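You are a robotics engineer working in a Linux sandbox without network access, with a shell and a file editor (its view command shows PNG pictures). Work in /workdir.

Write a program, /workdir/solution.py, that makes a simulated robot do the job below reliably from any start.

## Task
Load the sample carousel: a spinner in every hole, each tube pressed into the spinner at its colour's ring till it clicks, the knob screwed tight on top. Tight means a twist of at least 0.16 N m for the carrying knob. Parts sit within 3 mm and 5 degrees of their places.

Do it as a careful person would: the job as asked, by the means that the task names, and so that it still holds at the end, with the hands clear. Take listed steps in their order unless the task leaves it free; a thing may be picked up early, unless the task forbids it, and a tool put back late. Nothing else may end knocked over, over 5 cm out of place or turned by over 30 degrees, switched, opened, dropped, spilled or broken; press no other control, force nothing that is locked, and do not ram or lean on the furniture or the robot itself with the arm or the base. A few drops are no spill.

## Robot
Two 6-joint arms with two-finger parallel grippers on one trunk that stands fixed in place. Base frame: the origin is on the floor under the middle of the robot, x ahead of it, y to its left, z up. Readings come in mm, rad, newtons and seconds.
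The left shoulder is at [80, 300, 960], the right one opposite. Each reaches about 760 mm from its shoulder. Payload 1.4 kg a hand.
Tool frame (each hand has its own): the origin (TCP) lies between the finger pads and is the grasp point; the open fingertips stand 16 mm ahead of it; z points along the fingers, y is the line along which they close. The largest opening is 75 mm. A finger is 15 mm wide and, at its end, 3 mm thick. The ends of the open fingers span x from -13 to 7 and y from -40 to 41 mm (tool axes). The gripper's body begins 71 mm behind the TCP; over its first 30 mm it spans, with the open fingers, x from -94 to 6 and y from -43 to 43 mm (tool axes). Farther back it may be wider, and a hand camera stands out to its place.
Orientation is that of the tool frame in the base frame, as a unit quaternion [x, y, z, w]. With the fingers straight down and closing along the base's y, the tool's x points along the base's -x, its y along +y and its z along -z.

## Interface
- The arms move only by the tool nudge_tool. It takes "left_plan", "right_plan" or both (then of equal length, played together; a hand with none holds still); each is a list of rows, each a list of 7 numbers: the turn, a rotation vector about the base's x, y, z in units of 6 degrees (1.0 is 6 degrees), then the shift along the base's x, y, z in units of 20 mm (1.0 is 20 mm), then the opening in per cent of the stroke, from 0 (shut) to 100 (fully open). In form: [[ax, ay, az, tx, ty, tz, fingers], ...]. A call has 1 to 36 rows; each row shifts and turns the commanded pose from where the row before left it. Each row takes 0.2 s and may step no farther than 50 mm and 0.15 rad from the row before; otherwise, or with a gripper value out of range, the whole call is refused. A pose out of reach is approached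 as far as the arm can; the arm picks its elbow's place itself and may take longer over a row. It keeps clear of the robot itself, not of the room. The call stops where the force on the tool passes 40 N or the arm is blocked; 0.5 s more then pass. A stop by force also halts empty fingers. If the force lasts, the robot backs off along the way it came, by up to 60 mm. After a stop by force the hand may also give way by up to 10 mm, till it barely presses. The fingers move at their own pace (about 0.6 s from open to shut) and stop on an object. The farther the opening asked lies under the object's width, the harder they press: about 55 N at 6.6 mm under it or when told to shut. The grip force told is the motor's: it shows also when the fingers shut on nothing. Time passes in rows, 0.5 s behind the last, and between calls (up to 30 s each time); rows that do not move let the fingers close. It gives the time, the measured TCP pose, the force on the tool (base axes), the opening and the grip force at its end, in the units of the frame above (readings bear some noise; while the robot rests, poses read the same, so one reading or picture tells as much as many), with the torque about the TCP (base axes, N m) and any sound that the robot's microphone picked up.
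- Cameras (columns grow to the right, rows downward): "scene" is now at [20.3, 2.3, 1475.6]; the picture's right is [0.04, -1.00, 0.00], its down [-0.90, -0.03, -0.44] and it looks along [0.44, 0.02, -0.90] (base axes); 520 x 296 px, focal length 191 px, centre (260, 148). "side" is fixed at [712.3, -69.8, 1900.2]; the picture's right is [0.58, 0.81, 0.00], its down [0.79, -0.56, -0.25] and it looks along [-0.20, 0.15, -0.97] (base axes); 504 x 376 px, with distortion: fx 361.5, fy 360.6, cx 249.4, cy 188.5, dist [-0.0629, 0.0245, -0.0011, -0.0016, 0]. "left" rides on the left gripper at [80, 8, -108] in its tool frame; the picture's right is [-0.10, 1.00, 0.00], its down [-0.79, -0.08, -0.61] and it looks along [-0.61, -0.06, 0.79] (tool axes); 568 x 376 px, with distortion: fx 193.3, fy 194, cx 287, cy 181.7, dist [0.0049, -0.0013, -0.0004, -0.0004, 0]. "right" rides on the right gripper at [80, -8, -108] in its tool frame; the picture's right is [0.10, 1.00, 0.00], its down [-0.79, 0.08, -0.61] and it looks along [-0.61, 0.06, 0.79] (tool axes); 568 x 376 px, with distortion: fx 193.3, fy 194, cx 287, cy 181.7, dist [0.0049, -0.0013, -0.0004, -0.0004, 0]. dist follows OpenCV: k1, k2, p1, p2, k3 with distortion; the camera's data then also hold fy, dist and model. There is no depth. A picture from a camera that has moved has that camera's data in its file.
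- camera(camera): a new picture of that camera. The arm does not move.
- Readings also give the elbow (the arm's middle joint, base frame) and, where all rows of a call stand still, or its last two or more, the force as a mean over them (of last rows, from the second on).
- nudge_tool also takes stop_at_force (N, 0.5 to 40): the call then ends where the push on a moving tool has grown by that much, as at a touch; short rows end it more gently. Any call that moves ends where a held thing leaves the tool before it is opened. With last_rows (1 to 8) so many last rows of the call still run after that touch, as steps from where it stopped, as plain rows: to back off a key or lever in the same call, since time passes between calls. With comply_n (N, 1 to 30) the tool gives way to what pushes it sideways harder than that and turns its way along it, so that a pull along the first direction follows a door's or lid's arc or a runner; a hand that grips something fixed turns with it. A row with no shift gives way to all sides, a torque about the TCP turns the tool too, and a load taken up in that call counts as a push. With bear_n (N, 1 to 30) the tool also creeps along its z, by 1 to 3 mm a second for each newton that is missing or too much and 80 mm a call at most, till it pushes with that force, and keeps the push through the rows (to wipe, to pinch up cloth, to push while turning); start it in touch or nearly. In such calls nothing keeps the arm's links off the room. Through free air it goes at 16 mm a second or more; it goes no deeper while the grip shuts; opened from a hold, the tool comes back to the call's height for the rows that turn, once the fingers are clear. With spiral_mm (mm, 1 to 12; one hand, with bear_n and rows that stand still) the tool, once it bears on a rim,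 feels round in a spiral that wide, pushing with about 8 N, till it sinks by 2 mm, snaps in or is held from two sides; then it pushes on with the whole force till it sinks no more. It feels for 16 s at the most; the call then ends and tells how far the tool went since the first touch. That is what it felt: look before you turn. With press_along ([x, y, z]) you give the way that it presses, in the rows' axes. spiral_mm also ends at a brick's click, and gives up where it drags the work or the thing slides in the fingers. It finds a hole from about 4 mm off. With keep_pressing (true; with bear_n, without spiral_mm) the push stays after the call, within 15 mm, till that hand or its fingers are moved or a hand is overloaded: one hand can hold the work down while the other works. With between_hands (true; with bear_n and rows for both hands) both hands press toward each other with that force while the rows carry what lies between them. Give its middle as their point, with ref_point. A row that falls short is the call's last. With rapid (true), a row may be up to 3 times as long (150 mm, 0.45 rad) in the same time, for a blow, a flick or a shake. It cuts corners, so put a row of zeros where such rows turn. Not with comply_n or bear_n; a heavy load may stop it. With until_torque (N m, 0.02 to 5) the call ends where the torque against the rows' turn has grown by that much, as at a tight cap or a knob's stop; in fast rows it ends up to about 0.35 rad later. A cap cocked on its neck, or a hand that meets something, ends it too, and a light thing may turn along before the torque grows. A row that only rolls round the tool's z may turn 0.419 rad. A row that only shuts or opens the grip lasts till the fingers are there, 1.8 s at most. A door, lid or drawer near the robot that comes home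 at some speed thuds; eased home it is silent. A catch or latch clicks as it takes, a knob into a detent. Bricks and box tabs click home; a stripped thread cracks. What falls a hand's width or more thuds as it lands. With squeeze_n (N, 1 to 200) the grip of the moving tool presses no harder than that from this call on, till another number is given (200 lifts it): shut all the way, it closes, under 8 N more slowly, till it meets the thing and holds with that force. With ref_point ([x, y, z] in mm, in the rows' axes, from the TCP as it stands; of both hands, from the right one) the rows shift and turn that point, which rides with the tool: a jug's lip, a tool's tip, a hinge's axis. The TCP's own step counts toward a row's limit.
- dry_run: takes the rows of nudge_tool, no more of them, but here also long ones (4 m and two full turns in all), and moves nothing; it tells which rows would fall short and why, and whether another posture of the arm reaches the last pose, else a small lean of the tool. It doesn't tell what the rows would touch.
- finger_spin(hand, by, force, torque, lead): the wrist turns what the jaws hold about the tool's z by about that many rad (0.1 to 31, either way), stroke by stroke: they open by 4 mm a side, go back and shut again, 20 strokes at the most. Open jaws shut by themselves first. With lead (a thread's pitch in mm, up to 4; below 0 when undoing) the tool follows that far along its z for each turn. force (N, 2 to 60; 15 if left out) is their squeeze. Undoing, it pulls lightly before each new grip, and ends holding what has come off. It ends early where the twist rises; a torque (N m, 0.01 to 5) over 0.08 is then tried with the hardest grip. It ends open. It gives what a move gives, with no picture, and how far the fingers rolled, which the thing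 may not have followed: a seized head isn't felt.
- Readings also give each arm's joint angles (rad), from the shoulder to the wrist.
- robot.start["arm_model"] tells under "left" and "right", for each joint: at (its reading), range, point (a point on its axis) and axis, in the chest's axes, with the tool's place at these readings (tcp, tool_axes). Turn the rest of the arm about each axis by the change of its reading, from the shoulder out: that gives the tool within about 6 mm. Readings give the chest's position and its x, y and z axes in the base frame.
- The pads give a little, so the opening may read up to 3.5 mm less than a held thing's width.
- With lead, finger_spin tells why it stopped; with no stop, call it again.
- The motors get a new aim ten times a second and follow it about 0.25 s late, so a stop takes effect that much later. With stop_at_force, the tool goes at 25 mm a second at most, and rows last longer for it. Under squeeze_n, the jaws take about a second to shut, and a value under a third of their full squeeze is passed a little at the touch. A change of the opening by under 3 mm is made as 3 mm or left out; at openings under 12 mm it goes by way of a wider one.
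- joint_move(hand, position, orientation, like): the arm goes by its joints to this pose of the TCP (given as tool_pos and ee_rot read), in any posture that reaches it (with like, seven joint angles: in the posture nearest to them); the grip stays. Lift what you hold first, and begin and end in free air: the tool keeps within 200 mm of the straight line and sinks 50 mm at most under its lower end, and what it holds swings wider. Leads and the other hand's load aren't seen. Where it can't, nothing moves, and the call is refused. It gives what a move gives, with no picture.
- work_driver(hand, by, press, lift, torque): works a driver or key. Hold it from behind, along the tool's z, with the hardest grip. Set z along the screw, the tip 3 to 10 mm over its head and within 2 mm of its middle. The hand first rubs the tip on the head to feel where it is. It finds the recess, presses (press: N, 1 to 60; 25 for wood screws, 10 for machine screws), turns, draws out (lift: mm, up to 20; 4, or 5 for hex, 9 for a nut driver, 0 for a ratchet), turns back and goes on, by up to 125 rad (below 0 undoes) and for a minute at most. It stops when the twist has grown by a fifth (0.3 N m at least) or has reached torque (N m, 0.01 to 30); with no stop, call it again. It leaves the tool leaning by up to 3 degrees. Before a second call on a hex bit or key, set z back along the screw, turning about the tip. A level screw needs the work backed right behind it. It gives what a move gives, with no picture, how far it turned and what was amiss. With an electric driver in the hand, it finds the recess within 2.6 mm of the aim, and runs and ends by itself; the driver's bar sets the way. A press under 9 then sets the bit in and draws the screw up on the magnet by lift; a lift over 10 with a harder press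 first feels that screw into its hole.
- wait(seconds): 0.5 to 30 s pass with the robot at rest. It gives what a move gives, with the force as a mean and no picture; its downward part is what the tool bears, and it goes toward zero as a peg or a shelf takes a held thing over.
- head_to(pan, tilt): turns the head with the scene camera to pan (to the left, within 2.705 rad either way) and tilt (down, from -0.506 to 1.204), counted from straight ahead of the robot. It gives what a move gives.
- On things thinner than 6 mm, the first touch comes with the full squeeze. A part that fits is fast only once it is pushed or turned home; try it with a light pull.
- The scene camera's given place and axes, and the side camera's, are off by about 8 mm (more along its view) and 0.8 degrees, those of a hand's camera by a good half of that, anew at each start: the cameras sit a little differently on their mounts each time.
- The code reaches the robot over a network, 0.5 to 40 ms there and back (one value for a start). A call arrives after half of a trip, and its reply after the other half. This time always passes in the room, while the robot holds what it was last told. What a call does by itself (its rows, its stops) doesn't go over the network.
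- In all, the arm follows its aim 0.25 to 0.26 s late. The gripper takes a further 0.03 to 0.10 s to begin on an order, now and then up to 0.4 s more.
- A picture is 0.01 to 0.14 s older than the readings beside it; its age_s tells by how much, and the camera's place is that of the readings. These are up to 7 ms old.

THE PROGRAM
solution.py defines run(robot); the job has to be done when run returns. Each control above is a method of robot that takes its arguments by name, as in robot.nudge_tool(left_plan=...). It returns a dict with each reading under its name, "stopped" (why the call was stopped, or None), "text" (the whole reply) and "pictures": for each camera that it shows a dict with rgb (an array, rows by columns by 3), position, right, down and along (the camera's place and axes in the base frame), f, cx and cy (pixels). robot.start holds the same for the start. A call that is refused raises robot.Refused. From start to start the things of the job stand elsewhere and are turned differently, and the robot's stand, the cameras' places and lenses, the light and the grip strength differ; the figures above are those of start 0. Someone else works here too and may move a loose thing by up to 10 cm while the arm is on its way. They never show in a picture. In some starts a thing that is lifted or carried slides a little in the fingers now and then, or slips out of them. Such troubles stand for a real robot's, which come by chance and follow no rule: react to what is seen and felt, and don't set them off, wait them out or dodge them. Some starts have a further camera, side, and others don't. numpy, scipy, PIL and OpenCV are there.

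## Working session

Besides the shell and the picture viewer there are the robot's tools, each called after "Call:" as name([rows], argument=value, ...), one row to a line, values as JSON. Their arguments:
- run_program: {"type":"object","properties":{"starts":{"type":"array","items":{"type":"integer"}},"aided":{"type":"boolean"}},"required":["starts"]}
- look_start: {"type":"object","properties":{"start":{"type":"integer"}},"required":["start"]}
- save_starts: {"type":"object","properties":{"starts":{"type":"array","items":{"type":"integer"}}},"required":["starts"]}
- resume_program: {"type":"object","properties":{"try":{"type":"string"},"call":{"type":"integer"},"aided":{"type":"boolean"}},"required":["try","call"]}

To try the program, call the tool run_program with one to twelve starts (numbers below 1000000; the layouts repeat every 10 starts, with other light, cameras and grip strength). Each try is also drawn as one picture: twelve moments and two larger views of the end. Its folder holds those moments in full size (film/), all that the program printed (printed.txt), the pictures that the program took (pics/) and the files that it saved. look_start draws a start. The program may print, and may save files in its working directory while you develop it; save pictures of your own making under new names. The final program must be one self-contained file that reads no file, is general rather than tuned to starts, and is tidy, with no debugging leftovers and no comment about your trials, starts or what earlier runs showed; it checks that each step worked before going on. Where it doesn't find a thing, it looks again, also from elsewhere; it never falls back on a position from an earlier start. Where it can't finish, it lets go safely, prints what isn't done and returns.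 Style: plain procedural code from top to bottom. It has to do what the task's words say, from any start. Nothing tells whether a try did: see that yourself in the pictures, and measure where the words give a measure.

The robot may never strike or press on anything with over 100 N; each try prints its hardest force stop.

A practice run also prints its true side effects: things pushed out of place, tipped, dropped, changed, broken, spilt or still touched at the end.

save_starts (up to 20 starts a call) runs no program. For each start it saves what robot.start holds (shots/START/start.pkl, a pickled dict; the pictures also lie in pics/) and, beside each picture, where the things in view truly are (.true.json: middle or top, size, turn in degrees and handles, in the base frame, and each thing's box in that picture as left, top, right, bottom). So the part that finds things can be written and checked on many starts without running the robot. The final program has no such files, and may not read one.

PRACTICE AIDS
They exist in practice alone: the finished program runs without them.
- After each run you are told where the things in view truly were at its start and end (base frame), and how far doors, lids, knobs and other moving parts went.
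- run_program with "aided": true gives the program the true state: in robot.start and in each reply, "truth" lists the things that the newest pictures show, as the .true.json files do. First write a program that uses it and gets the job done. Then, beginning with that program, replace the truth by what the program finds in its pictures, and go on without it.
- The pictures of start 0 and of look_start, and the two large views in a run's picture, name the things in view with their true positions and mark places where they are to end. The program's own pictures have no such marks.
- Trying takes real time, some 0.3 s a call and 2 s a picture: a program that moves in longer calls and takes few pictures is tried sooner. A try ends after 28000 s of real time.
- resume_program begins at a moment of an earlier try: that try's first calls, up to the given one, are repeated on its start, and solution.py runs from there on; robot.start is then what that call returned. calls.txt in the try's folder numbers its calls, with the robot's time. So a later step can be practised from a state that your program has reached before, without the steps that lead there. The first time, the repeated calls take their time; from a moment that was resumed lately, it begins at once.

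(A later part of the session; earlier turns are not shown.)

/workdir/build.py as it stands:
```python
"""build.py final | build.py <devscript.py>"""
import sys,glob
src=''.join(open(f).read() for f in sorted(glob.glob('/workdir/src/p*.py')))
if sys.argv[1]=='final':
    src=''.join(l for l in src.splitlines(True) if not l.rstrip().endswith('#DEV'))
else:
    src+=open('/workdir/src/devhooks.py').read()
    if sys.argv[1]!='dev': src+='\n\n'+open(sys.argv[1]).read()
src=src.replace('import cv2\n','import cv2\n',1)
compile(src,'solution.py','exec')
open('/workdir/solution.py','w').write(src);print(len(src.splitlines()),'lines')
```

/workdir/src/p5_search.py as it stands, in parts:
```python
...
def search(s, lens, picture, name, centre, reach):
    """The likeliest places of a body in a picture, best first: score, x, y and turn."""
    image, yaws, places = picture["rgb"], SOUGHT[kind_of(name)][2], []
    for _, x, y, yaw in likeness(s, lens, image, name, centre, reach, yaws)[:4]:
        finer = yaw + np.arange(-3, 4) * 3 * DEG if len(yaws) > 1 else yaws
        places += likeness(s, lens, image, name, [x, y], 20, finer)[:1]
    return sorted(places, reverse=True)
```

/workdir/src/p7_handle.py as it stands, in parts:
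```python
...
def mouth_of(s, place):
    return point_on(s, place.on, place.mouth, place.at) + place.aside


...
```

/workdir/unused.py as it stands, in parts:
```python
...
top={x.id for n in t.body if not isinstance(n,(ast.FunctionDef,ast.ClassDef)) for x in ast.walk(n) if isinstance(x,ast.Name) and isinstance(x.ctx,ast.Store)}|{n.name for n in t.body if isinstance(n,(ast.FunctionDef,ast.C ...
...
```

View /workdir/runs/037_start104/film.png

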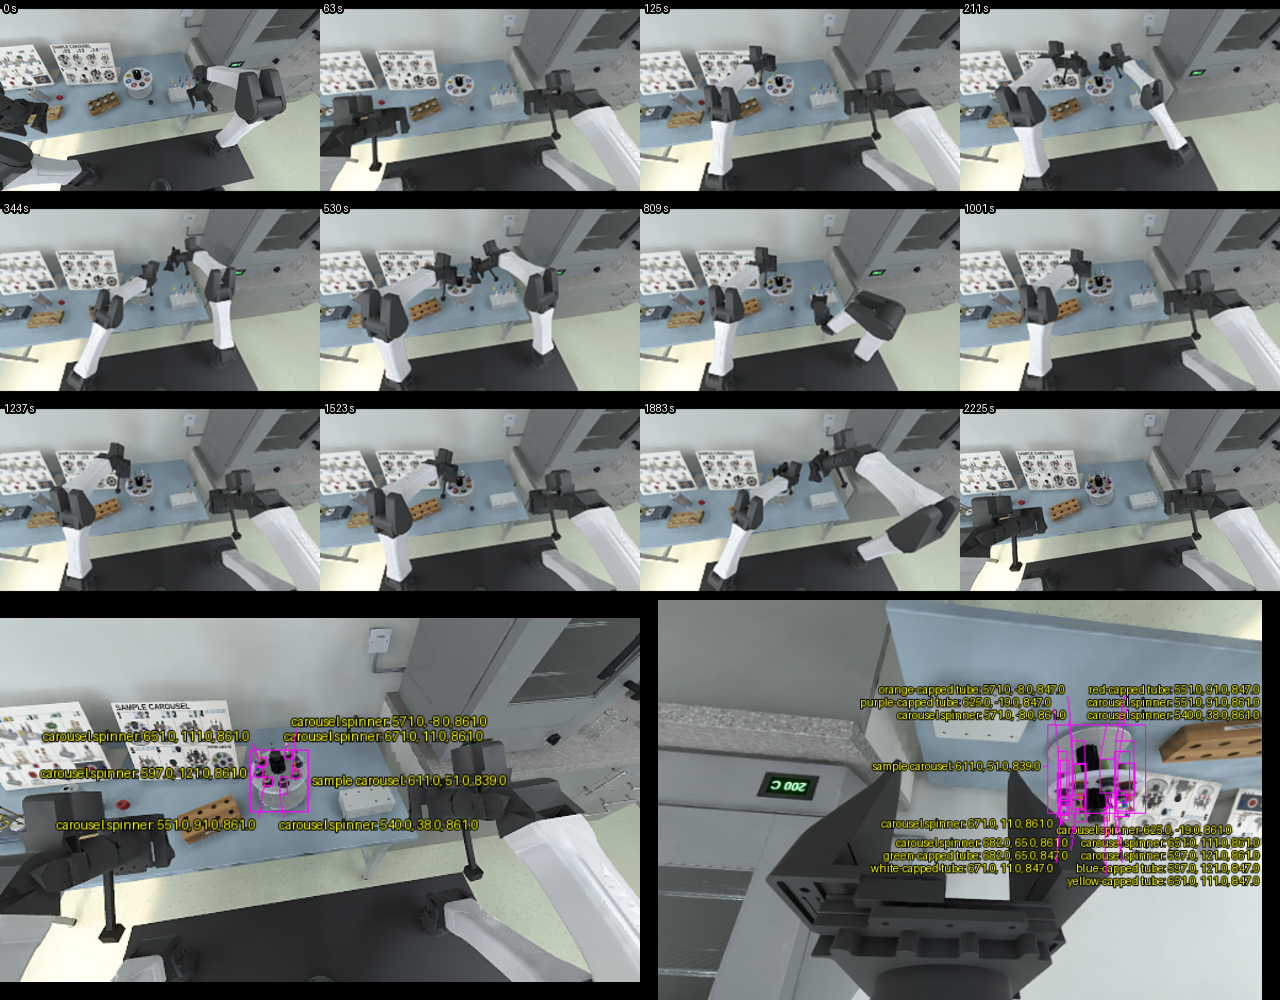

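```bash
cd /workdir && cat src/p8_knob.py | grep -v "#DEV"; grep "piece\|STROKE" runs/037_start104/log.txt | tail -14 | cut -c1-120
```

```text
# ---------------------------------------------------------------- screwing the knob on

# The twists, in N m, that have to be read for the knob to count as resisting, and as firm at once;
# they allow for the joints' friction.
TIGHT_TWIST, FIRM_TWIST = 0.3, 0.4


def widest_stroke(s, hand, tilts, heights):
    """The tilt, and the first and last bearing, of a hand's longest steady clockwise turn at heights over the post."""
    things = obstacles(s, hand, ["knob"])
    balls = hand_balls(s, hand, GRIPS["knob"].opening, False)
    post = point_on(s, "carousel", POST_Z)
    bearings = bearing(post - s.arms[hand].points[0]) + np.arange(66, -67, -3) * DEG
    strokes = []
    for tilt in tilts:
        rot = tool_axes(bearings, np.full(len(bearings), tilt))
        free = sum(strain(s, hand, post + height * UP, rot, balls, things) for height in heights) < 1.3
        unsteady = unsteadiness(s, hand, post + heights[0] * UP, rot)
        for usable in (free, free & (unsteady < 0.1)):
            for a, b in np.diff(np.r_[0, usable, 0]).nonzero()[0].reshape(-1, 2) - [0, 1]:
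                if b > a + 5:
                    cost = 0.6 * tilt + 0.5 * unsteady[a:b + 1].max() + repeats(s, hand, "stroke", rot[a])
                    strokes.append(SimpleNamespace(hand=hand, tilt=tilt, first=bearings[a], last=bearings[b],
                                                   merit=bearings[a] - bearings[b] - cost))
    return max(strokes, key=lambda stroke: stroke.merit, default=None)


def stroke_postures(s, stroke, height, bearings):
    bearings = np.linspace(*bearings, int(abs(bearings[1] - bearings[0]) / (8 * DEG)) + 2)
    return joints_for(s, stroke.hand, point_on(s, "carousel", POST_Z + height),
                      tool_axes(bearings, np.full(len(bearings), stroke.tilt)))


def carousel_turn(s, watcher):
    """How far the carousel has turned clockwise, by the camera of a hand that stands still."""
    before = yaw_of(s, "carousel")
    loosen(s, "carousel", [2.5, 2.5, 0.05])
    look(s, watcher)
    return before - yaw_of(s, "carousel")


def twist(s, hand, angle, pieces=1):
    """Turn the knob clockwise, piece by piece, till it resists, and let go; tells the last twist.

    A knob that takes the carousel along with it is as firm as it can be turned, whatever twist is read.
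    """
    arm, stud = s.arms[hand], point_on(s, "carousel", STUD_Z)
    tcp, rot = true_tool(s, hand)[:2]
    shares = np.linspace(0, 1, pieces * (int(angle / pieces / (7 * DEG)) + 1) + 1)[1:]
    turns, dragged = turn(np.outer(-shares * angle, UP)), 0
    for path in np.split(joints_for(s, hand, stud + turns @ (tcp - stud) - np.outer(shares, UP), turns @ rot), pieces):
        follow(s, hand, path[:max(np.cumprod(room_of(arm, path) > -0.05).sum(), 1)], free=False, ease=0, learn=False)
        torque = s.now[hand + "_wrist_torque"][2]
        dragged += carousel_turn(s, other(hand))
        if dragged > 2.5 * DEG:
            torque = max(torque, FIRM_TWIST)
        if torque > TIGHT_TWIST:
            break
    send(s, hand, [arm.q + lag_at(arm, arm.q).mean(0)] * 2)
    set_fingers(s, hand, GRIPS["knob"].opening)
    return torque


def knob_height(s):
    return (point_on(s, "knob") - point_on(s, "carousel", POST_Z))[2]


def tight(s):
    """Whether the knob has resisted in three grips running, or in two if one of them found it firm."""
    return len(s.twists) >= (2 if max(s.twists, default=0) >= FIRM_TWIST else 3)


def start_knob(s):
    """Set the knob on the stud and give it a first turn."""
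    if s.parts["knob"].on != "carousel":
        plan = best_transfer(s, ["knob"], None)
        stroke = widest_stroke(s, plan.hand, [plan.tilt], (25, 66))
        sweep = 15 * DEG
        if stroke:
            sweep = 0.75 ** (1 + sum(what == "put" for (_, what), _ in s.tried)) * (stroke.first - stroke.last)
            plan.put = tool_axes(stroke.last + sweep, plan.tilt)
            plan.later = stroke_postures(s, stroke, 32, (stroke.last + sweep, stroke.last))
        take(s, plan)
        set_in(s, plan)
        seat_part(s, "knob", "carousel", [0, 0, STUD_Z - 2.5], [0.3, 0.3, 1.5, 0.01, 0.01])
        twist(s, plan.hand, sweep)
        rise(s, plan.hand, 25)
    check_seat(s, "knob")


def oversee(s, watcher, busy):
    """Set a hand's camera where it sees the whole carousel, clear of the other arm's busy postures."""
    sights = top_points(s, "carousel")
    take_view(s, watcher, sights.mean(0), sights, [320, 380, 450, 550], [28, 18, 38, 48],
              busy=[*busy, s.arms[other(watcher)].q], ignore=carried_by(s, "carousel"))
    expect(s, watcher, "carousel")


def screw_down(s, stroke):
    """Turn the knob stroke by stroke, till it is tight.

    Till it is nearly down, the grip is so light that it would slip rather than force the thread. It
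    is hardest after a twist that was not firm, as the fingers may have slipped.
    """
    hand, grip, first = stroke.hand, GRIPS["knob"], tool_axes(stroke.first, stroke.tilt)
    height = lambda: knob_height(s) + grip.height
    sweep, postures = stroke.first - stroke.last, stroke_postures(s, stroke, height(), (stroke.first, stroke.last))
    s.tried.append(((hand, "stroke"), first))
    fold(s, other(hand), busy=postures)
    come_near(s, hand, "knob", 52, 0, first, grip.opening)
    oversee(s, other(hand), postures)
    for count in range(int(9 * 2 * np.pi / sweep)):
        loosen(s, "knob", [0.05, 0.05, 0.5, 0.001, 0.001])
        look(s, other(hand))
        expect(s, hand, "knob")
        for _ in range(3):
            centre = point_on(s, "carousel", POST_Z + height())
            if length_of(centre - true_tool(s, hand)[0]) > 3.5:
                glide(s, hand, centre, first, step=8)
        if length_of(centre - true_tool(s, hand)[0]) > 8:
            raise Setback("the fingers did not get round the knob")
        nearly_down = knob_height(s) < 2.5 or count * sweep > 5 * 2 * np.pi
        squeeze = 40 if 0 < max(s.twists, default=0) < FIRM_TWIST else 26
        set_fingers(s, hand, 0, squeeze if nearly_down else 12)
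        check_grip(s, hand, "knob")
        torque = twist(s, hand, sweep, int(sweep / (18 * DEG)) if nearly_down else 1)
        s.twists = [*s.twists, torque] if torque > TIGHT_TWIST and nearly_down else []
        if tight(s):
            return rise(s, hand, 30)
        if s.arms[hand].calls > 8:
            retake_command(s, hand)
        gone = wrap(stroke.first - bearing(true_tool(s, hand)[1][:, 2]))
        follow(s, hand, stroke_postures(s, stroke, height(), (stroke.first - gone, stroke.first))[1:])
    raise Setback("the knob did not come tight")


def tighten_knob(s):
    """Screw the knob tight, and make sure that it then sits on the post."""
    if not tight(s):
        strokes = [widest_stroke(s, hand, TILTS[::2], (20, 50)) for hand in HANDS]
        if not any(strokes):
            raise Setback("no hand can turn the knob")
        screw_down(s, max(filter(None, strokes), key=lambda stroke: stroke.merit))
    loosen(s, "knob", [0.05, 0.05, 0.5, 0.001, 0.001])
    check_seat(s, "knob")
    if knob_height(s) > 2.5:
        raise Setback("the knob sticks before it is down")
[1042 3593s] piece [0.0, 0.03, 0.09] F [5.1, -2.7, -2.0] dragged 0.14 [609.81  45.03] open 34.50 short [-1.31 -0.62 -0.0
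[1044 3602s] piece [-0.06, 0.05, 0.1] F [-2.1, -1.2, -0.1] dragged 0.14 [609.79  45.02] open 34.50 short [-1.   -1.01  3
[1046 3611s] piece [-0.12, -0.1, 0.1] F [-3.4, 0.5, 0.0] dragged 0.17 [609.81  44.98] open 34.50 short [-0.74 -0.84  2.2
[1048 3620s] piece [-0.16, 0.07, -0.03] F [-3.0, -2.2, 0.7] dragged 0.19 [609.83  45.01] open 34.50 short [-0.11 -1.25  
[1050 3625s] STROKE height 0.67 resisted False [] carousel [609.83  45.01 153.98]
[1057 3646s] piece [-0.05, 0.06, 0.09] F [2.8, -2.8, 0.3] dragged 0.15 [609.9   44.89] open 34.80 short [-1.13 -0.73 -1.
[1059 3654s] piece [-0.01, 0.0, 0.1] F [4.4, -2.2, -2.2] dragged 0.16 [609.84  44.91] open 34.80 short [-1.05 -0.46 -0.7
[1061 3662s] piece [-0.03, 0.02, 0.08] F [6.1, -2.5, -1.1] dragged 0.17 [609.82  44.93] open 34.80 short [-0.94 -0.45 -0
[1063 3670s] piece [0.04, 0.01, 0.17] F [-4.1, -0.2, 0.7] dragged 0.14 [609.82  44.85] open 34.80 short [-1.1  -0.65  0.
[1065 3679s] piece [-0.05, 0.13, 0.3] F [-3.7, -1.2, 0.6] dragged 0.15 [609.82  44.89] open 34.50 short [-1.01  0.56  1.
[1067 3688s] piece [0.06, 0.35, 0.28] F [-3.3, -2.9, 1.0] dragged 3.27 [610.93  48.74] open 34.20 short [-2.04 -0.83  0.
[1069 3693s] STROKE height 0.31 resisted True [0.4] carousel [610.93  48.74 150.86]
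[1076 3716s] piece [-0.13, 0.09, 0.31] F [2.6, -3.7, -1.0] dragged 5.43 [604.75  47.64] open 34.20 short [ 1.12 -1.03 -0
[1078 3722s] STROKE height -0.11 resisted True [0.4, 0.4] carousel [604.75  47.64 145.46]
```

```bash
cd /workdir && grep -B12 -A3 "SETBACK start_knob" runs/037_start113/log.txt | cut -c1-200 | head -16; awk -F'[][ ]' '$2>=750 && $2<=765' runs/037_start113/log.txt | grep -v "follow\|hidden" | cut -c1-160 | head -14; grep -B6 "SETBACK load_tube" runs/037_start113/log.txt | cut -c1-160
```

```text
[739 2530s] reach miss [-1.24  0.45 -1.89]
[740 2531s] follow right n 1 move [ 0.02  0.06 -0.73  0.87 -0.14 -0.25] miss [-0.02  0.34 -0.47  0.34  0.03 -0.04] mm [ 0.57  0.01 -0.93]
[741 2532s] look right blackT:0.79/61 carousel:0.90/309 orangeT:0.69/54 purpleT:0.80/44 redT:0.81/31 S1:0.42/31 S2:0.83/23 S3:0.84/76 S4:0.63/99 S6:0.63/51 S7:0.75/71 S8:0.69/102 Srack:0.65/85 whiteT:
[741 2532s] reach miss [-0.53  0.25 -0.96]
[743 2546s] push 11.50 False [-0.17  0.    0.    0.    0.    0.  ] opening 6.60 [ 1.08 -1.31  0.  ]
[744 2553s] TEXT nudge_tool None ['heard: snap']
[744 2553s] push 14 True [ 0.    0.06 -0.11  0.11  0.    0.  ] opening 6.60 [-0.   -0.   -0.04]
[746 2555s] follow right n 4 move [-0.    0.16 -6.87  6.72  0.    0.03] miss [ 0.    0.24 -0.75  0.39 -0.   -0.03] mm [0.86 0.71 1.76]
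[746 2556s] PLAN knob to None left cost 0.11 tilt 51.00 depth 8.00
[748 2560s] follow right n 26 move [-38.62 -81.19  65.6   19.65   2.22  -3.32] miss [ 0.11  0.23 -0.06 -0.06  0.13  0.  ] mm [ 0.64  0.02 -0.25]
[749 2564s] follow left n 25 move [-45.55  25.03  41.43 -93.65 -52.84 -60.78] miss [ 0.12  0.06  0.46 -0.26  0.02 -0.12] mm [-2.69  0.68 -1.66]
[750 2566s] look left carousel:0.96/48 knob:0.00/85 S3:0.40/20 S4:0.27/11 S7:0.06/16 S8:0.56/16 Srack:0.80/70 tube rack:1.00/12 ROOTS tube rack:1.00/15 Srack:0.81/70 knob:0.00/85 carousel:0.62/115 MIS
[750 2566s] SETBACK start_knob () the knob is not where it was 
Traceback (most recent call last):
  File "solution.py", line 2453, in persist
    return step(s, *arguments)
[750 2566s] look left carousel:0.96/48 knob:0.00/85 S3:0.40/20 S4:0.27/11 S7:0.06/16 S8:0.56/16 Srack:0.80/70 tube rack:1.00/12 ROOTS tube rack:1.00/15 Srack:0.
[750 2566s] SETBACK start_knob () the knob is not where it was 
[751 2568s] recognise left knob [  0.83 414.13  42.43   0.  ] shares [0.88 0.88 0.88] of 51.00
[751 2569s] PLAN knob to None left cost 0.34 tilt 51.00 depth 8.00
[753 2573s] look left carousel:0.97/40 knob:0.69/86 S4:0.40/35 S6:0.75/8 S7:0.29/14 S8:0.72/18 Srack:0.64/50 tube rack:1.00/33 ROOTS tube rack:1.00/33 Srack:0.6
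[755 2576s] look left carousel:1.00/10 knob:0.53/108 S4:0.33/27 S6:0.75/12 S7:0.14/22 S8:0.50/24 Srack:1.00/12 tube rack:1.00/46 ROOTS tube rack:1.00/46 Srack:1
[755 2576s] reach miss [ 3.37  2.19 -0.44]
[757 2579s] look left knob:0.53/105 S4:0.32/25 S6:0.73/11 S7:0.10/21 S8:0.50/22 Srack:1.00/13 tube rack:1.00/37 ROOTS tube rack:1.00/37 Srack:1.00/13 knob:0.53/
[757 2579s] reach miss [-1.49 -1.85 -0.06]
[758 2581s] gripped 34.70 20.70
[760 2584s] look left carousel:0.91/54 knob:0.69/70 S1:0.38/8 S2:0.81/21 S3:0.62/8 S4:0.50/22 S7:0.00/8 S8:1.00/15 Srack:0.76/34 tube rack:0.98/62 ROOTS tube ra
[760 2584s] in hand [-1.33  0.22  0.4   0.24  1.88]
[761 2586s] look right blackT:0.90/21 blueT:0.96/26 carousel:0.85/137 greenT:0.91/23 orangeT:0.79/28 purpleT:0.93/30 redT:0.87/30 S1:0.25/8 S2:0.86/14 S3:0.78/3
[764 2594s] view right az 80.00 dist 270.00 q [ 15.9   37.92  58.67  30.5   61.47 -17.05]
[468 1615s] TEXT nudge_tool None ['heard: snap']
[468 1615s] push 14 True [ 0.    0.06  0.23 -0.23  0.    0.  ] opening 6.60 [-0.05  0.01 -1.56]
[470 1619s] follow left n 4 move [ 0.01  0.34 -7.18  6.84  0.   -0.01] miss [-0.01 -0.05 -0.56  0.27 -0.11  0.01] mm [ 0.74 -0.44  3.53]
[470 1620s] PLAN purple tube to 5 left cost 1.26 tilt 81.00 depth 123.55
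[471 1629s] follow right n 30 move [-12.78 -95.23  87.09  32.09  42.39  17.59] miss [-0.11 -0.17  0.23 -0.06  0.01  0.17] mm [-0.52 -0.29 -0.75]
[473 1635s] follow right n 7 move [-22.8    0.17  -0.23   0.06  -0.01  -0.17] miss [-0.17  0.4   0.   -0.06  0.18 -0.29] mm [ 0.14 -1.51 -1.11]
[473 1636s] SETBACK load_tube (5,) no free way for the left arm 
```

```bash
cd /workdir && cat > knobs2.py <<'EOF'
# twist over the free-running reading at the same place in the stroke
import re,glob,sys,numpy as np
for d in sorted(sum((glob.glob('runs/%s_*'%a) for a in sys.argv[1:]),[])):
    S=[];cur=[]
    for l in open(d+'/log.txt'):
        m=re.search(r'piece \[(.*?)\] F \[(.*?)\] dragged (\S+)',l)
        if m: cur.append((float(m[1].split(',')[2]),float(m[3]),float(m[2].split(',')[2])))
        if 'STROKE' in l: S.append((cur,'resisted True' in l));cur=[]
    free=[c for c,r in S if not r and len(c)>1];hard=[c for c,r in S if r]
    if not free or not hard: continue
    n=len(free[-1]);F=np.array([[p[0] for p in c] for c in free if len(c)==n])
    base=np.median(F[:-1] if len(F)>1 else F,0)
    inc=[max(p[0]-base[min(k,n-1)] for k,p in enumerate(c)) for c in hard]
    print(d[5:],'over baseline',np.round(inc,2),'best %.2f'%max(inc),'drag',[round(c[-1][1],1) for c in hard],'base max %.2f'%base.max())
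EOF
python knobs2.py 031 037 | sort -t' ' -k1,1
```

```text
031_start101 over baseline [0.25 0.41] best 0.41 drag [0.2, 4.6] base max 0.10
031_start102 over baseline [0.26 0.34] best 0.34 drag [0.3, 0.0] base max 0.08
031_start103 over baseline [0.48 0.4 ] best 0.48 drag [3.3, 4.1] base max 0.10
031_start106 over baseline [0.38 0.3 ] best 0.38 drag [0.1, 4.0] base max 0.08
031_start107 over baseline [0.49 0.36] best 0.49 drag [3.4, 3.5] base max 0.10
031_start111 over baseline [0.6  0.46] best 0.60 drag [2.5, 2.5] base max 0.10
031_start116 over baseline [0.22 0.52] best 0.52 drag [0.2, 4.0] base max 0.10
031_start98 over baseline [0.22 0.81] best 0.81 drag [0.1, 4.9] base max 0.10
031_start99 over baseline [0.33 0.47] best 0.47 drag [-0.0, 0.0] base max 0.10
037_start100 over baseline [0.43 0.52] best 0.52 drag [3.8, 0.1] base max 0.10
037_start104 over baseline [0.29 0.22] best 0.29 drag [3.3, 5.4] base max 0.09
037_start108 over baseline [0.27 0.28] best 0.28 drag [0.2, 5.4] base max 0.09
037_start109 over baseline [0.26 0.52] best 0.53 drag [0.1, 7.3] base max 0.10
037_start110 over baseline [0.21 0.39] best 0.39 drag [0.1, 5.3] base max 0.10
037_start112 over baseline [0.17 0.37] best 0.37 drag [6.0, 2.8] base max 0.08
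037_start113 over baseline [0.43 0.45] best 0.45 drag [0.4, 0.6] base max 0.11
037_start114 over baseline [0.23 0.27] best 0.27 drag [5.5, 3.2] base max 0.10
037_start117 over baseline [0.48 0.32] best 0.48 drag [2.5, 0.7] base max 0.09
037_start118 over baseline [0.34 0.28] best 0.34 drag [0.1, 3.7] base max 0.10
037_start119 over baseline [0.28 0.66] best 0.67 drag [-0.0, 7.3] base max 0.12
037_start120 over baseline [0.64 0.3 ] best 0.64 drag [1.8, 3.2] base max 0.10
```

```bash
cd /workdir && cp -r src src_bak9 && python build.py final && python unused.py; awk 'length>120' solution.py; grep -n -i "note(\|snapshot\|#DEV\|pickle\|open(\|start [0-9]\|trial\b.*#\|debug\|_sys\|_tb\|print(" solution.py | cut -c1-140; python - <<'EOF'
t=open('/workdir/solution.py').read().split('\n')
a=[i for i,l in enumerate(t) if l.startswith('def loosen')][0]; b=[i for i,l in enumerate(t) if '--- cameras' in l][0]
print('\n'.join(t[a:b]))
EOF
```

```text
2475 lines
unused attrs []
2465:        print("The carousel is loaded and its knob is tight.")
2467:        print(f"Stopped, as {setback}. Not done:", "; ".join(step[0] for step in steps))
2475:            print(f"The {hand} arm is not cleared away, as {setback}.")
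def loosen(s, key, spreads):
    i = s.index[key]
    s.cov[i, i] += np.square(spreads)


def way_at(arm, q):
    """On which side of its backlash each joint lies (-1 to 1) once it has moved on to q."""
    return np.clip(arm.way + (q - arm.q) / (0.15 * DEG), -1, 1)


def take_readings(s, reply):
    """Keep a reply's readings; the error of a joint that has moved is less well known."""
    s.now = reply
    s.clicked |= "snap" in str(reply.get("heard", ""))
    for hand, arm in s.arms.items():
        q = np.array(reply[hand + "_joint angles"], float)[JOINTS]
        step = q - arm.q
        arm.way, arm.q, arm.opening = way_at(arm, q), q, reply[hand + "_opening"]
        keep = np.exp(-np.abs(step) / (12 * DEG) - np.abs(step).max() / (40 * DEG) - 0.04 * (step != 0))
        i = s.index[hand, "wander"]
        s.x[i] *= keep
        s.cov[i, :] *= keep[:, None]
        s.cov[:, i] *= keep
        s.cov[i, i] += (1 - keep ** 2) * ARM_PRIOR["wander"] ** 2


def true_tool(s, hand, q=None):
    """Where the tool truly is at joint readings q: TCP, axes, joint axes, joint points, levers.

    The levers say how far the hand's weight hangs out from the shoulder, elbow and wrist.
    """
    arm = s.arms[hand]
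    q = arm.q if q is None else q
    x = lambda key: s.x[s.index[hand, key]]
    tcp, _, axes, points = forward(arm, q)
    lever = -np.cross(axes, tcp[..., None, :] - points)[..., 1:4, 2] / [400, 400, 200]
    true = q + x("zero") + x("wander") - x("play") * way_at(arm, q)
    true[..., 1:4] += x("sag") * lever
    tcp, rot, axes, points = forward(arm, true)
    return tcp + rot @ x("tip") + x("base"), rot, axes, points + x("base"), lever


def joints_for(s, hand, tcp, rot):
    """The joint readings at which the tool truly has these poses."""
    arm = s.arms[hand]
    q = inverse(arm, tcp, rot)
    for _ in range(3):
        read, read_axes = forward(arm, q)[:2]
        true, true_axes = true_tool(s, hand, q)[:2]
        q = inverse(arm, read + tcp - true, rot @ np.swapaxes(true_axes, -1, -2) @ read_axes)
    return q


def pose(s, name, known=None):
    """A body's origin, its axes, and its twist per unit of each unknown."""
    if known is not None and name in known:
        return known[name]
    twist = np.zeros((6, len(s.x)))
    if name in HANDS:
        origin, rot, axes, points, lever = true_tool(s, name)
        joints = spins(axes, points)
        for key, columns in (("base", shifts(np.eye(3))), ("zero", joints), ("wander", joints),
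                             ("play", -joints * s.arms[name].way), ("sag", joints[:, 1:4] * lever),
                             ("tip", shifts(rot.T))):
            twist[:, s.index[name, key]] = columns
    elif name == "bench":
        origin, rot = UP * s.x[s.index["bench"]], np.eye(3)
        twist[5, s.index["bench"]] = 1
    elif name in STANDS:
        x, y, yaw = s.x[s.index[name]]
        origin, rot = np.array([x, y, s.x[s.index["bench"][0]]]), turn(yaw * UP)
        twist[5, s.index["bench"]] = 1
        twist[:, s.index[name]] = np.hstack([shifts(np.eye(3)[:2]), spins(UP[None], origin)])
    else:
        part, x = s.parts[name], s.x[s.index[name]]
        origin, rot, twist = pose(s, part.on, known)
        seat = rot @ part.axes
        pivot = origin + rot @ part.at + seat @ x[:3]
        rot = turn(seat[:, :2] @ x[3:]) @ seat
        origin = pivot - part.pivot * rot[:, 2]
        twist = twist.copy()
        twist[:, s.index[name]] = np.hstack([shifts(seat.T), spins(seat.T[:2], pivot)])
    if known is not None:
        known[name] = origin, rot, twist
    return origin, rot, twist


def seat_part(s, name, on, at, spreads, pivot=0.0, axes=np.eye(3), slot=None):
    """Say that a part rests on a body, with the point `pivot` up its axis at `at` there."""
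    s.parts[name] = SimpleNamespace(on=on, at=np.array(at, float), axes=axes, pivot=pivot, slot=slot, fallen=False)
    reset(s, name, 0, spreads)


def point_on(s, name, height=0.0, at=(0, 0)):
    origin, rot, _ = pose(s, name)
    return origin + rot @ [*at, height]


def yaw_of(s, stand):
    return s.x[s.index[stand][2]]


def kind_of(name):
    return "spinner" if name in SPINNERS else name


def root_of(s, name):
    """The stand or hand that carries a body; a loose part is its own root."""
    while name in s.parts and s.parts[name].on != "bench":
        name = s.parts[name].on
    return name


def bodies(s):
    """The stands that have been found, and the parts whose places are known."""
    return s.found | {name for name in s.parts if root_of(s, name) in (*s.found, *HANDS, *s.parts)}


def carried_by(s, root):
    """A body, if it has been found, with all the parts that it carries."""
    return [name for name in sorted(bodies(s)) if root_of(s, name) == root]


def other(hand):
    return HANDS[1 - HANDS.index(hand)]


def copy_of(s):
    """A copy of the state whose estimate can be changed freely."""
    return SimpleNamespace(**{**vars(s), "x": s.x.copy(), "cov": s.cov.copy(), "found": set(s.found),
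                              "parts": dict(s.parts), "arms": {hand: copy(arm) for hand, arm in s.arms.items()}})
```

```bash
cd /workdir && grep -v "#DEV" src/p7_handle.py | sed -n '1,66p;280,376p;408,500p'
```

```text
# ---------------------------------------------------------------- planning a transfer

TILTS = np.r_[12:33:7, 33:91:3] * DEG
ASIDES = np.arange(-70, 71, 7) * DEG
APPROACH, HOVER, GAP = 45.0, 30.0, 14.0
# How far a part may have slid and turned in the fingers during a long move.
SLIDE = np.array([1.5, 0.1, 1.5, 0.003, 0.04])
# Where a part is aimed, try after try: how far ahead of its mouth and to the left, in tolerances.
AIMS = ((0, 0), (0, 0), (-1.7, 0), (1.5, 0), (-0.8, 1.4), (-0.8, -1.4), (-3.2, 0), (0.9, 1.4), (0.9, -1.4))
# For each sort of part: the height on it at which it is gripped, its width there, the opening round
# it, the squeeze, how far it is lifted to come clear of its rack, by how much it may miss its mouth,
# and how deep it has to be in that to count as started.
GRIPS = {
    "spinner": SimpleNamespace(height=66.0, width=25.0, opening=42.0, squeeze=25, lift=62.0, tolerance=0.8, entry=6),
    "tube": SimpleNamespace(height=151.0, width=12.0, opening=32.0, squeeze=25, lift=78.0, tolerance=0.45, entry=6),
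    "knob": SimpleNamespace(height=24.0, width=35.0, opening=54.0, squeeze=25, lift=50.0, tolerance=0.6, entry=1)}


def sort_of(name):
    return "tube" if name in TUBES else kind_of(name)


def grip_of(name):
    return GRIPS[sort_of(name)]


def place_on(on, at, mouth, depth, slot=None):
    """A place for a part: the body that takes it, where its mouth is on that, and how deep the part sinks."""
    return SimpleNamespace(on=on, at=at, mouth=mouth, depth=depth, slot=slot, aside=np.zeros(3))


def bench_place(point):
    return place_on("bench", point[:2], 0, 0)


def place_for(s, name, hole):
    if name in SPINNERS:
        return place_on("carousel", HOLES[hole], PLATE_Z, STEM_LEN, hole)
    if name in TUBES:
        return place_on(spinner_at(s, hole), (0, 0), SPINNER_LEN, COLLAR_FOOT, hole)
    return place_on("carousel", (0, 0), STUD_Z, STUD_Z - POST_Z)


def place_of(s, name):
    """The place in its rack, or on the bench, where a part waits."""
    part = s.parts[name]
    if part.on in BLOCKS:
        return place_on(part.on, part.at[:2], BLOCKS[part.on][2], BLOCKS[part.on][2] - RACK_FLOOR)
    return bench_place(point_on(s, name))


def settle(s, name, place):
    seat_part(s, name, place.on, [*place.at, place.mouth], [0.3, 0.3, 2, 0.012, 0.012], place.depth, slot=place.slot)


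def spinner_at(s, hole):
    for name in SPINNERS:
        if name in s.parts and s.parts[name].on == "carousel" and s.parts[name].slot == hole:
            return name
    return None


def mouth_of(s, place):
    return point_on(s, place.on, place.mouth, place.at) + place.aside


def steer(s, plan, tolerance):
    """Bring a held part's foot over its mouth by the wrist, in fading swings that beat its friction."""
    arm, wrist = s.arms[plan.hand], np.array([0, 0, 0, 1, 1, 0])
    swings = np.array([2.2, -2.1, 2, -1.9, 1.8, -1.7, 1.6, -1.5, 1.4, -1.3, 1.2, -1.1, 1, 0, 0])
    aim = np.where(wrist, arm.q + arm.lag.mean(0), arm.aim)
    for _ in range(4):
        down = landing(s, plan)
        if length_of(down.miss) < tolerance or down.gap < GAP - 7:
            break
        aim[3:5] += np.linalg.solve(down.moves[3:5].T, -down.miss)
        way = arm.way
        send(s, plan.hand, aim + np.outer(swings, wrist * np.diff(LAG, axis=0)[0] / 2))
        arm.way = np.where(wrist, way, arm.way)


def watch(s, plan):
    """Set the other hand's camera where it sees the mouth and the part, across the bearings that are shunned."""
    name, watcher, mouth = plan.name, other(plan.hand), mouth_of(s, plan.place)
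    busy = [joints_for(s, plan.hand, *pose_over(s, plan, height))
            for height in (HOVER + 10, -plan.depth / 2, -plan.depth - 45)]
    rim = level(np.arange(6) * np.pi / 3) * 14 - (8 if name in TUBES else 0) * UP
    sights = mouth + np.vstack([rim, np.outer(np.linspace(0.1, 0.85, 5) * grip_of(name).height, UP)])
    plan.side = take_view(s, watcher, mouth + 15 * UP, sights, [160, 190, 225, 270, 320, 390, 470],
                          [22, 14, 30, 38, 46], plan.shunned, [*busy, *plan.later, s.arms[plan.hand].q],
                          [name, plan.place.on] if name in TUBES else [name])


def line_up(s, plan):
    """Watch a held part and move it till it stands upright just over its mouth; tells how far off it was at first.

    Where a tube's glass does not show, the watcher moves to another side.
    """
    hand, name, tolerance = plan.hand, plan.name, grip_of(plan.name).tolerance
    misses, unseen = [], 0
    for attempt in range(14):
        check_grip(s, hand, name)
        loosen(s, name, [0.2, 0.05, 0.2, 0.002, 0.003])
        look(s, hand)
        unseen = unseen + 1 if expect(s, other(hand), plan.place.on).get("glass") == (1, 0) else 0
        down = landing(s, plan)
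        miss = length_of(down.miss)
        if not unseen:
            misses.append(miss)
            if miss < (1.4 + 0.07 * attempt) * tolerance and 2 < down.gap < GAP + 9 and down.lean < 2.4 * DEG:
                return misses[0]
        if miss > 5 or not GAP - 5 < down.gap < GAP + 8 or down.lean > 1.8 * DEG:
            poised = joints_for(s, hand, *pose_over(s, plan, 0)) - GAP * down.per_mm
            glide(s, hand, *true_tool(s, hand, poised)[:2])
        steer(s, plan, tolerance)
        if unseen and unseen % 2 == 0:
            plan.shunned.append(plan.side)
            watch(s, plan)
    raise Setback(f"the {name} could not be lined up")


def cross_check(s, plan):
    """Line a part up from other sides, till one of them agrees with the one before."""
    for _ in range(4):
        plan.shunned[0] = plan.side
        watch(s, plan)
        if line_up(s, plan) < 3:
            return
        loosen(s, plan.name, SLIDE)
    raise Setback(f"the views of the {plan.name} do not agree")


def foot_in(s, plan):
    """Look with both hands where a held part's foot is, from its mouth and in its own axes."""
    loosen(s, plan.name, SLIDE / 2)
    look(s, plan.hand)
    look(s, other(plan.hand))
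    foot, axes, _ = pose(s, plan.name)
    along = (foot - mouth_of(s, plan.place)) @ axes
    return along


def enter(s, plan):
    """Lower a lined-up part a little way into its mouth; tells whether it went in."""
    hand, grip, down = plan.hand, grip_of(plan.name), landing(s, plan)
    for _ in range(4):
        follow(s, hand, between(s.arms[hand].q, s.arms[hand].q + (down.gap + 5) * down.per_mm, 3), free=False)
        down = landing(s, plan)
        if down.gap < -1:
            break
        if length_of(down.miss) > 3 * grip.tolerance:
            return False
    for attempt in range(3):
        glide(s, hand, *pose_over(s, plan, -min(2 * grip.entry + 2, plan.depth)), step=4, free=False)
        along = foot_in(s, plan)
        if along[2] < -grip.entry and length_of(along[:2]) < 3.5:
            return True
        if length_of(along[:2]) > 3.5 or along[2] > -2 and attempt > 0:
            break
    return False

                glide(s, hand, *pose_over(s, plan, -plan.depth), step=5, free=False)
    set_fingers(s, hand, grip_of(name).width + 14)
    settle(s, name, place)
    rise(s, hand, 28)


def check_seat(s, name):
    if not seen_from_around(s, name):
        del s.parts[name]
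        raise Setback(f"the {name} does not sit in its place")


# ---------------------------------------------------------------- pressing a tube home

STIFFNESS = np.array([80.0, 80.0, 80.0, 10.0, 10.0, 10.0])
PRESS_FORCES = (11.5, 14, 17, 21)
# The heights at which a tube that stands in its spinner can be gripped, each with a cost.
PRESS_GRIPS = ((152.0, 0.0), (177.0, 0.7))


def plan_press(s, name):
    """The best hand, grip and stance for pushing a tube down, with the push's command clear of the trunk."""
    plans = []
    for hand in HANDS:
        things, balls = obstacles(s, hand, [name]), hand_balls(s, hand, 26, False)
        above = point_on(s, name, TUBE_LEN + 30)
        rot = stances(s, hand, above)
        over = 0.5 * strain(s, hand, above, rot, balls, things) + unsteadiness(s, hand, above, rot)
        over += repeats(s, hand, name, rot)
        for height, cost in PRESS_GRIPS:
            cost = cost + over + strain(s, hand, point_on(s, name, height - 3), rot, balls, things, np.isfinite(over))
            cost += 0.5 * (np.arccos(-rot[:, 2, 2]) - 40 * DEG) ** 2
            plans += [SimpleNamespace(hand=hand, cost=cost[k], rot=rot[k], height=height)
                      for k in np.nonzero(np.isfinite(cost))[0]]
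    for plan in sorted(plans, key=lambda plan: plan.cost):
        q = joints_for(s, plan.hand, point_on(s, name, plan.height), plan.rot)
        plan.postures = np.array([q, *[push_aim(s, plan.hand, q, force) for force in PRESS_FORCES]])
        balls = hand_balls(s, plan.hand, 12, False)
        if clearance(s, plan.hand, plan.postures[:-1], balls, trunk_of(s, plan.hand)).min() > 10:
            return plan
    raise Setback(f"no hand can press the {name}")


def push_aim(s, hand, q, force):
    """The joint command that makes the soft arm, held at the posture q, push straight down."""
    arm = s.arms[hand]
    tcp, _, axes, points = forward(arm, q)
    torque = np.cross(axes, points - tcp)[:, 2] / 1000
    friction = np.clip(torque / 0.05, -1, 1) * np.diff(lag_at(arm, q), axis=0)[0] / 2
    return q + lag_at(arm, q).mean(0) + friction * min(force / 3, 1) + force * torque / STIFFNESS


def press(s, name):
    """Push a tube that stands in its spinner down, harder each time, till it clicks."""
    plan = plan_press(s, name)
    hand, arm = plan.hand, s.arms[plan.hand]
    s.tried.append(((hand, name), plan.rot))
    make_room(s, hand, plan.postures)
    come_near(s, hand, name, TUBE_LEN + 30, 0, plan.rot, 26)
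    if length_of((point_on(s, name, TUBE_LEN) - true_tool(s, hand)[0])[:2]) > 4:
        glide(s, hand, point_on(s, name, TUBE_LEN + 30), plan.rot)
    reach_round(s, hand, name, plan.height, plan.rot, 2)
    set_fingers(s, hand, 0, 30)
    if not 3 < arm.opening < 15:
        raise Setback(f"the {name} is not between the fingers")
    q = arm.q
    for force in PRESS_FORCES:
        top = push_aim(s, hand, q, force)
        try:
            send(s, hand, [*np.linspace(arm.aim, top, 5)[1:], top, top, *np.linspace(top, push_aim(s, hand, q, 0), 5)])
        except Setback:
            break
        if s.clicked:
            break
    set_fingers(s, hand, 26)
    rise(s, hand, TUBE_LEN + 25 - plan.height)
    if not s.clicked:
        raise Setback(f"the {name} did not click")
```

```bash
cd /workdir && grep -v "#DEV" src/p8m_fallen.py
```

```text
# ---------------------------------------------------------------- a part that has fallen

# For each sort of part: the height on it that is sought first, how high that lies over the surface
# when the part is on its side, and how steeply its axis then rises.
RESTS = {"spinner": (26, 10.3, 4.5 * DEG), "tube": (151, 5.7, 1.3 * DEG), "knob": (22, 18.5, 24 * DEG)}


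def agreement(views, points, colour):
    """How strongly some views speak for or against a colour at each of the points; hidden ones tell nothing."""
    shades, total = features(np.outer([0.5, 0.62, 0.78, 1.0, 1.25], colour)), 0
    for lens, scene, seen in views:
        pixels = project(lens, points)
        clear = in_picture(lens, pixels) & (cast(scene, lens.at, points)[0] > length_of(points - lens.at) - 4)
        column, row = np.clip(pixels.round(), 0, lens.size - 1).astype(int).T
        total += clear * (np.exp(-(cdist(seen[row, column], shades).min(1) / 0.2) ** 2) - 0.3)
    return total


def likely_rests(s, name, views, spot):
    """The poses, lying or standing on any surface round a spot, in which a part fits the views' colours best."""
    (mark, low, pitch), shape = RESTS[sort_of(name)], np.array(CYLINDERS[kind_of(name)])
    grid, above = plane_grid(spot, 340).reshape(-1, 3), spot + 1e5 * UP
    depth = cast(draw_scene(s, {}, sorted(s.found), ()), above, grid)[0]
    grid[:, 2] = np.maximum(above[2] - depth * unit(above - grid)[:, 2], spot[2])
    colour, found = shape[0, 5:8], []
    lying = level(np.arange(0, 360, 6) * DEG) * np.cos(pitch) + np.sin(pitch) * UP
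    for height, axes in ((low, lying), (mark, UP[None])):
        points = grid + height * UP
        points = points[np.argsort(-agreement(views, points, colour))[:80]]
        points, axes = np.repeat(points, len(axes), 0), np.tile(axes, (len(points), 1))
        scores = []
        for along in np.arange(shape[:, 2].min() - 12, shape[:, 3].max() + 10, 4) + 1.5:
            there = shape[(shape[:, 2] < along) & (along < shape[:, 3])]
            votes = agreement(views, points + (along - mark) * axes, there[0, 5:8] if len(there) else colour)
            scores.append(votes if len(there) else -0.3 * votes)
        found += np.column_stack([np.mean(scores, 0), points, axes]).tolist()
    return ranked(s, name, sorted(found, reverse=True)[:1500])


def lying_axes(axis):
    """The axes of a part that lies along a direction, with its x axis down."""
    across = unit(np.cross(UP, axis))
    return np.column_stack([np.cross(across, axis), across, axis])


def lay(s, name, point, axis):
    """Say that a fallen part lies or stands along an axis, with the height that is sought first at a point."""
    if axis[2] < 0.9:
        axes, spreads = lying_axes(axis), [1.5, 6, 6, 0.15, 0.04]
    else:
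        axes, spreads = np.eye(3), [6, 6, 1.5, 0.01, 0.01]
    seat_part(s, name, "bench", point - point_on(s, "bench"), spreads, RESTS[sort_of(name)][0], axes)
    s.parts[name].fallen = True


def best_rest(s, name, shots, spot):
    """The point and axis of the likely rest whose edges show best in some pictures, if enough of them do."""
    views = [(hand_lens(view, hand, picture), draw_scene(view, {}),
              features(cv2.GaussianBlur(picture["rgb"], (0, 0), 0.7)))
             for view, hand, picture in shots]
    best = 30, None
    for rest in likely_rests(s, name, views, spot)[:5]:
        fits = []
        for view, hand, picture in shots:
            trial = copy_of(view)
            lay(trial, name, np.array(rest[1:4]), np.array(rest[4:]))
            share, count = shown(fit_picture(trial, hand, picture, [name]), [name])
            fits.append((share * count * (share > 0.45), trial))
        found, trial = sum(fit[0] for fit in fits), max(fits, key=lambda fit: fit[0])[1]
        if found > best[0]:
            best = found, (point_on(trial, name, RESTS[sort_of(name)][0]), pose(trial, name)[1][:, 2])
    return best[1]


def find_fallen(s, name):
    """Search with both hands' cameras round the way that a part was to take."""
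    ends, shots = [mouth_of(s, place) * [1, 1, 0] + point_on(s, "bench") for place in s.haunts[name]], []
    for spot in (np.mean(ends, 0), *ends):
        earlier = []
        for hand in 2 * HANDS:
            with suppress(Setback):
                fold(s, other(hand))
                earlier.append(take_view(s, hand, spot, spot + 120 * level(np.arange(8) * np.pi / 4),
                                         [380, 450, 550], [58, 48, 38], earlier))
                picture = photograph(s, hand)
                fit_picture(s, hand, picture, sorted(bodies(s)))
                shots.append((copy_of(s), hand, picture))
        rest = shots and best_rest(s, name, shots, spot)
        if rest:
            lay(s, name, *rest)
            if seen_from_around(s, name):
                return
            del s.parts[name]
    raise Setback(f"the {name} got away and was not found")


def on_bench(s, points):
    """Whether points lie within the part of the bench that the things on it span."""
    marks = [point_on(s, name, 0, corner[:2]) for name, (length, width, *_) in BLOCKS.items()
             for corner in box_corners((-length, -width, 0), (length, width, 0))]
    marks += [point_on(s, name) for name in bodies(s) if root_of(s, name) == name]
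    sides = faces_of(np.array(marks)[:, :2])
    return (points[:, :2] @ sides[:, :2].T + sides[:, 2] < 20).all(1)


def take_anyhow(s, name):
    """Take a lying part in any grip, whether or not it could be stood up in that."""
    aside, tilt, roll = combinations(np.arange(-14, 15, 7) * DEG, np.arange(41, 140, 7) * DEG, [0, np.pi])
    takes = pose(s, name)[1] @ tool_axes(aside, tilt, roll)
    cost, hand, k = min((cost, hand, k) for hand in HANDS for k, cost in enumerate(take_costs(s, hand, name, takes)))
    if not np.isfinite(cost):
        raise Setback(f"the {name} lies where no hand can take it")
    take(s, SimpleNamespace(hand=hand, name=name, take=takes[k], place=s.haunts[name][0]))


def free_spot(s, hand, name):
    """The tool's pose that lays a held part on the bench nearby, if possible where the usual grip can take it."""
    grip, tilt, (tcp, rot) = grip_of(name), tilt_in_hand(s, name), true_tool(s, hand)[:2]
    held = point_on(s, name, grip.height)
    x, y, yaw = combinations(*[np.arange(-300, 301, 25)] * 2, np.arange(-180, 180, 15) * DEG)
    spots = np.column_stack([held[0] + x, held[1] + y, 0 * x]) + point_on(s, "bench", 22)
    axes = turn(np.outer(yaw, UP)) @ lying_axes(np.array([1.0, 0.0, 0.0]))
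    rots = axes @ tool_axes(0.0, abs(tilt), np.pi * (tilt < 0))
    tcps = spots + grip.width / 2 * UP + rots @ ((tcp - held) @ rot)
    costs = strain(s, hand, tcps, rots, hand_balls(s, hand, grip.opening, True), obstacles(s, hand),
                   on_bench(s, spots) & on_bench(s, spots - 0.7 * grip.height * axes[:, :, 2]))
    again = [strain(s, taker, spots, axes @ tool_axes(0.0, usual * DEG), hand_balls(s, taker, grip.opening, False),
                    obstacles(s, taker), np.isfinite(costs)) for taker in HANDS for usual in (57, 69, 81)]
    costs += np.minimum(np.min(again, 0), 20) + np.hypot(x, y) / 400
    k = costs.argmin()
    if not np.isfinite(costs[k]):
        raise Setback(f"there is no room to lay the {name} down")
    return tcps[k] - 22 * UP, rots[k]


def lay_down(s, hand, name):
    tcp, rot = free_spot(s, hand, name)
    go_first(s, hand, joints_for(s, hand, tcp + 35 * UP, rot))
    for _ in range(2):
        glide(s, hand, tcp, rot, step=5, free=False)
    lay(s, name, point_on(s, name, RESTS[sort_of(name)][0]), pose(s, name)[1][:, 2])
    set_fingers(s, hand, grip_of(name).opening)
    rise(s, hand, 50)
```

```bash
cd /workdir && grep -n "along = (foot" -A3 src/p7_handle.py && cat > /tmp/e3.py <<'EOF'
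import re
t=open('src/p7_handle.py').read()
m=re.search(r'    along = \(foot - mouth_of\(s, plan.place\)\) @ axes\n((?:.*#DEV\n)*)    return along\n',t)
t=t.replace(m[0],'    along = (foot - mouth_of(s, plan.place)) @ axes  #DEV\n'+m[1]+'    return (foot - mouth_of(s, plan.place)) @ axes\n')
open('src/p7_handle.py','w').write(t)
EOF
python /tmp/e3.py; python build.py final && python unused.py; awk 'length>120' solution.py; python -m py_compile solution.py && grep -n "def foot_in" -A8 solution.py; python - <<'EOF'
# every name used in the final build has to be defined in it
import ast,builtins,symtable
src=open('/workdir/solution.py').read();top=symtable.symtable(src,'s','exec')
known={s.get_name() for s in top.get_symbols() if s.is_assigned() or s.is_imported() or s.is_namespace()}|set(dir(builtins))
def walk(t):
    for s in t.get_symbols():
        if s.is_global() and s.is_referenced() and s.get_name() not in known: print('undefined',t.get_name(),s.get_name())
    if t.get_type()=='function':
        un=[s.get_name() for s in t.get_symbols() if s.is_local() and s.is_assigned() and not s.is_referenced() and s.get_name()!='_' and not any(s.get_name() in c.get_identifiers() for c in t.get_children())]
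        if un: print('unread',t.get_name(),un)
    for c in t.get_children(): walk(c)
walk(top)
EOF
cp solution.py solution_final_v1.py
```

```text
362:    along = (foot - mouth_of(s, plan.place)) @ axes
363-    note("ENTER", along, "F", s.now[plan.hand + "_ft_force"], "in hand", s.x[s.index[plan.name]] / [1, 1, 1, DEG, DEG])  #DEV
364-    return along
365-
2474 lines
unused attrs []
1883:def foot_in(s, plan):
1884-    """Look with both hands where a held part's foot is, from its mouth and in its own axes."""
1885-    loosen(s, plan.name, SLIDE / 2)
1886-    look(s, plan.hand)
1887-    look(s, other(plan.hand))
1888-    foot, axes, _ = pose(s, plan.name)
1889-    return (foot - mouth_of(s, plan.place)) @ axes
1890-
1891-
unread outline ['corners']
unread genexpr ['k']
unread genexpr ['k']
unread fit_picture ['matched']
unread resting_places ['taken']
unread steps_of ['colours']
```

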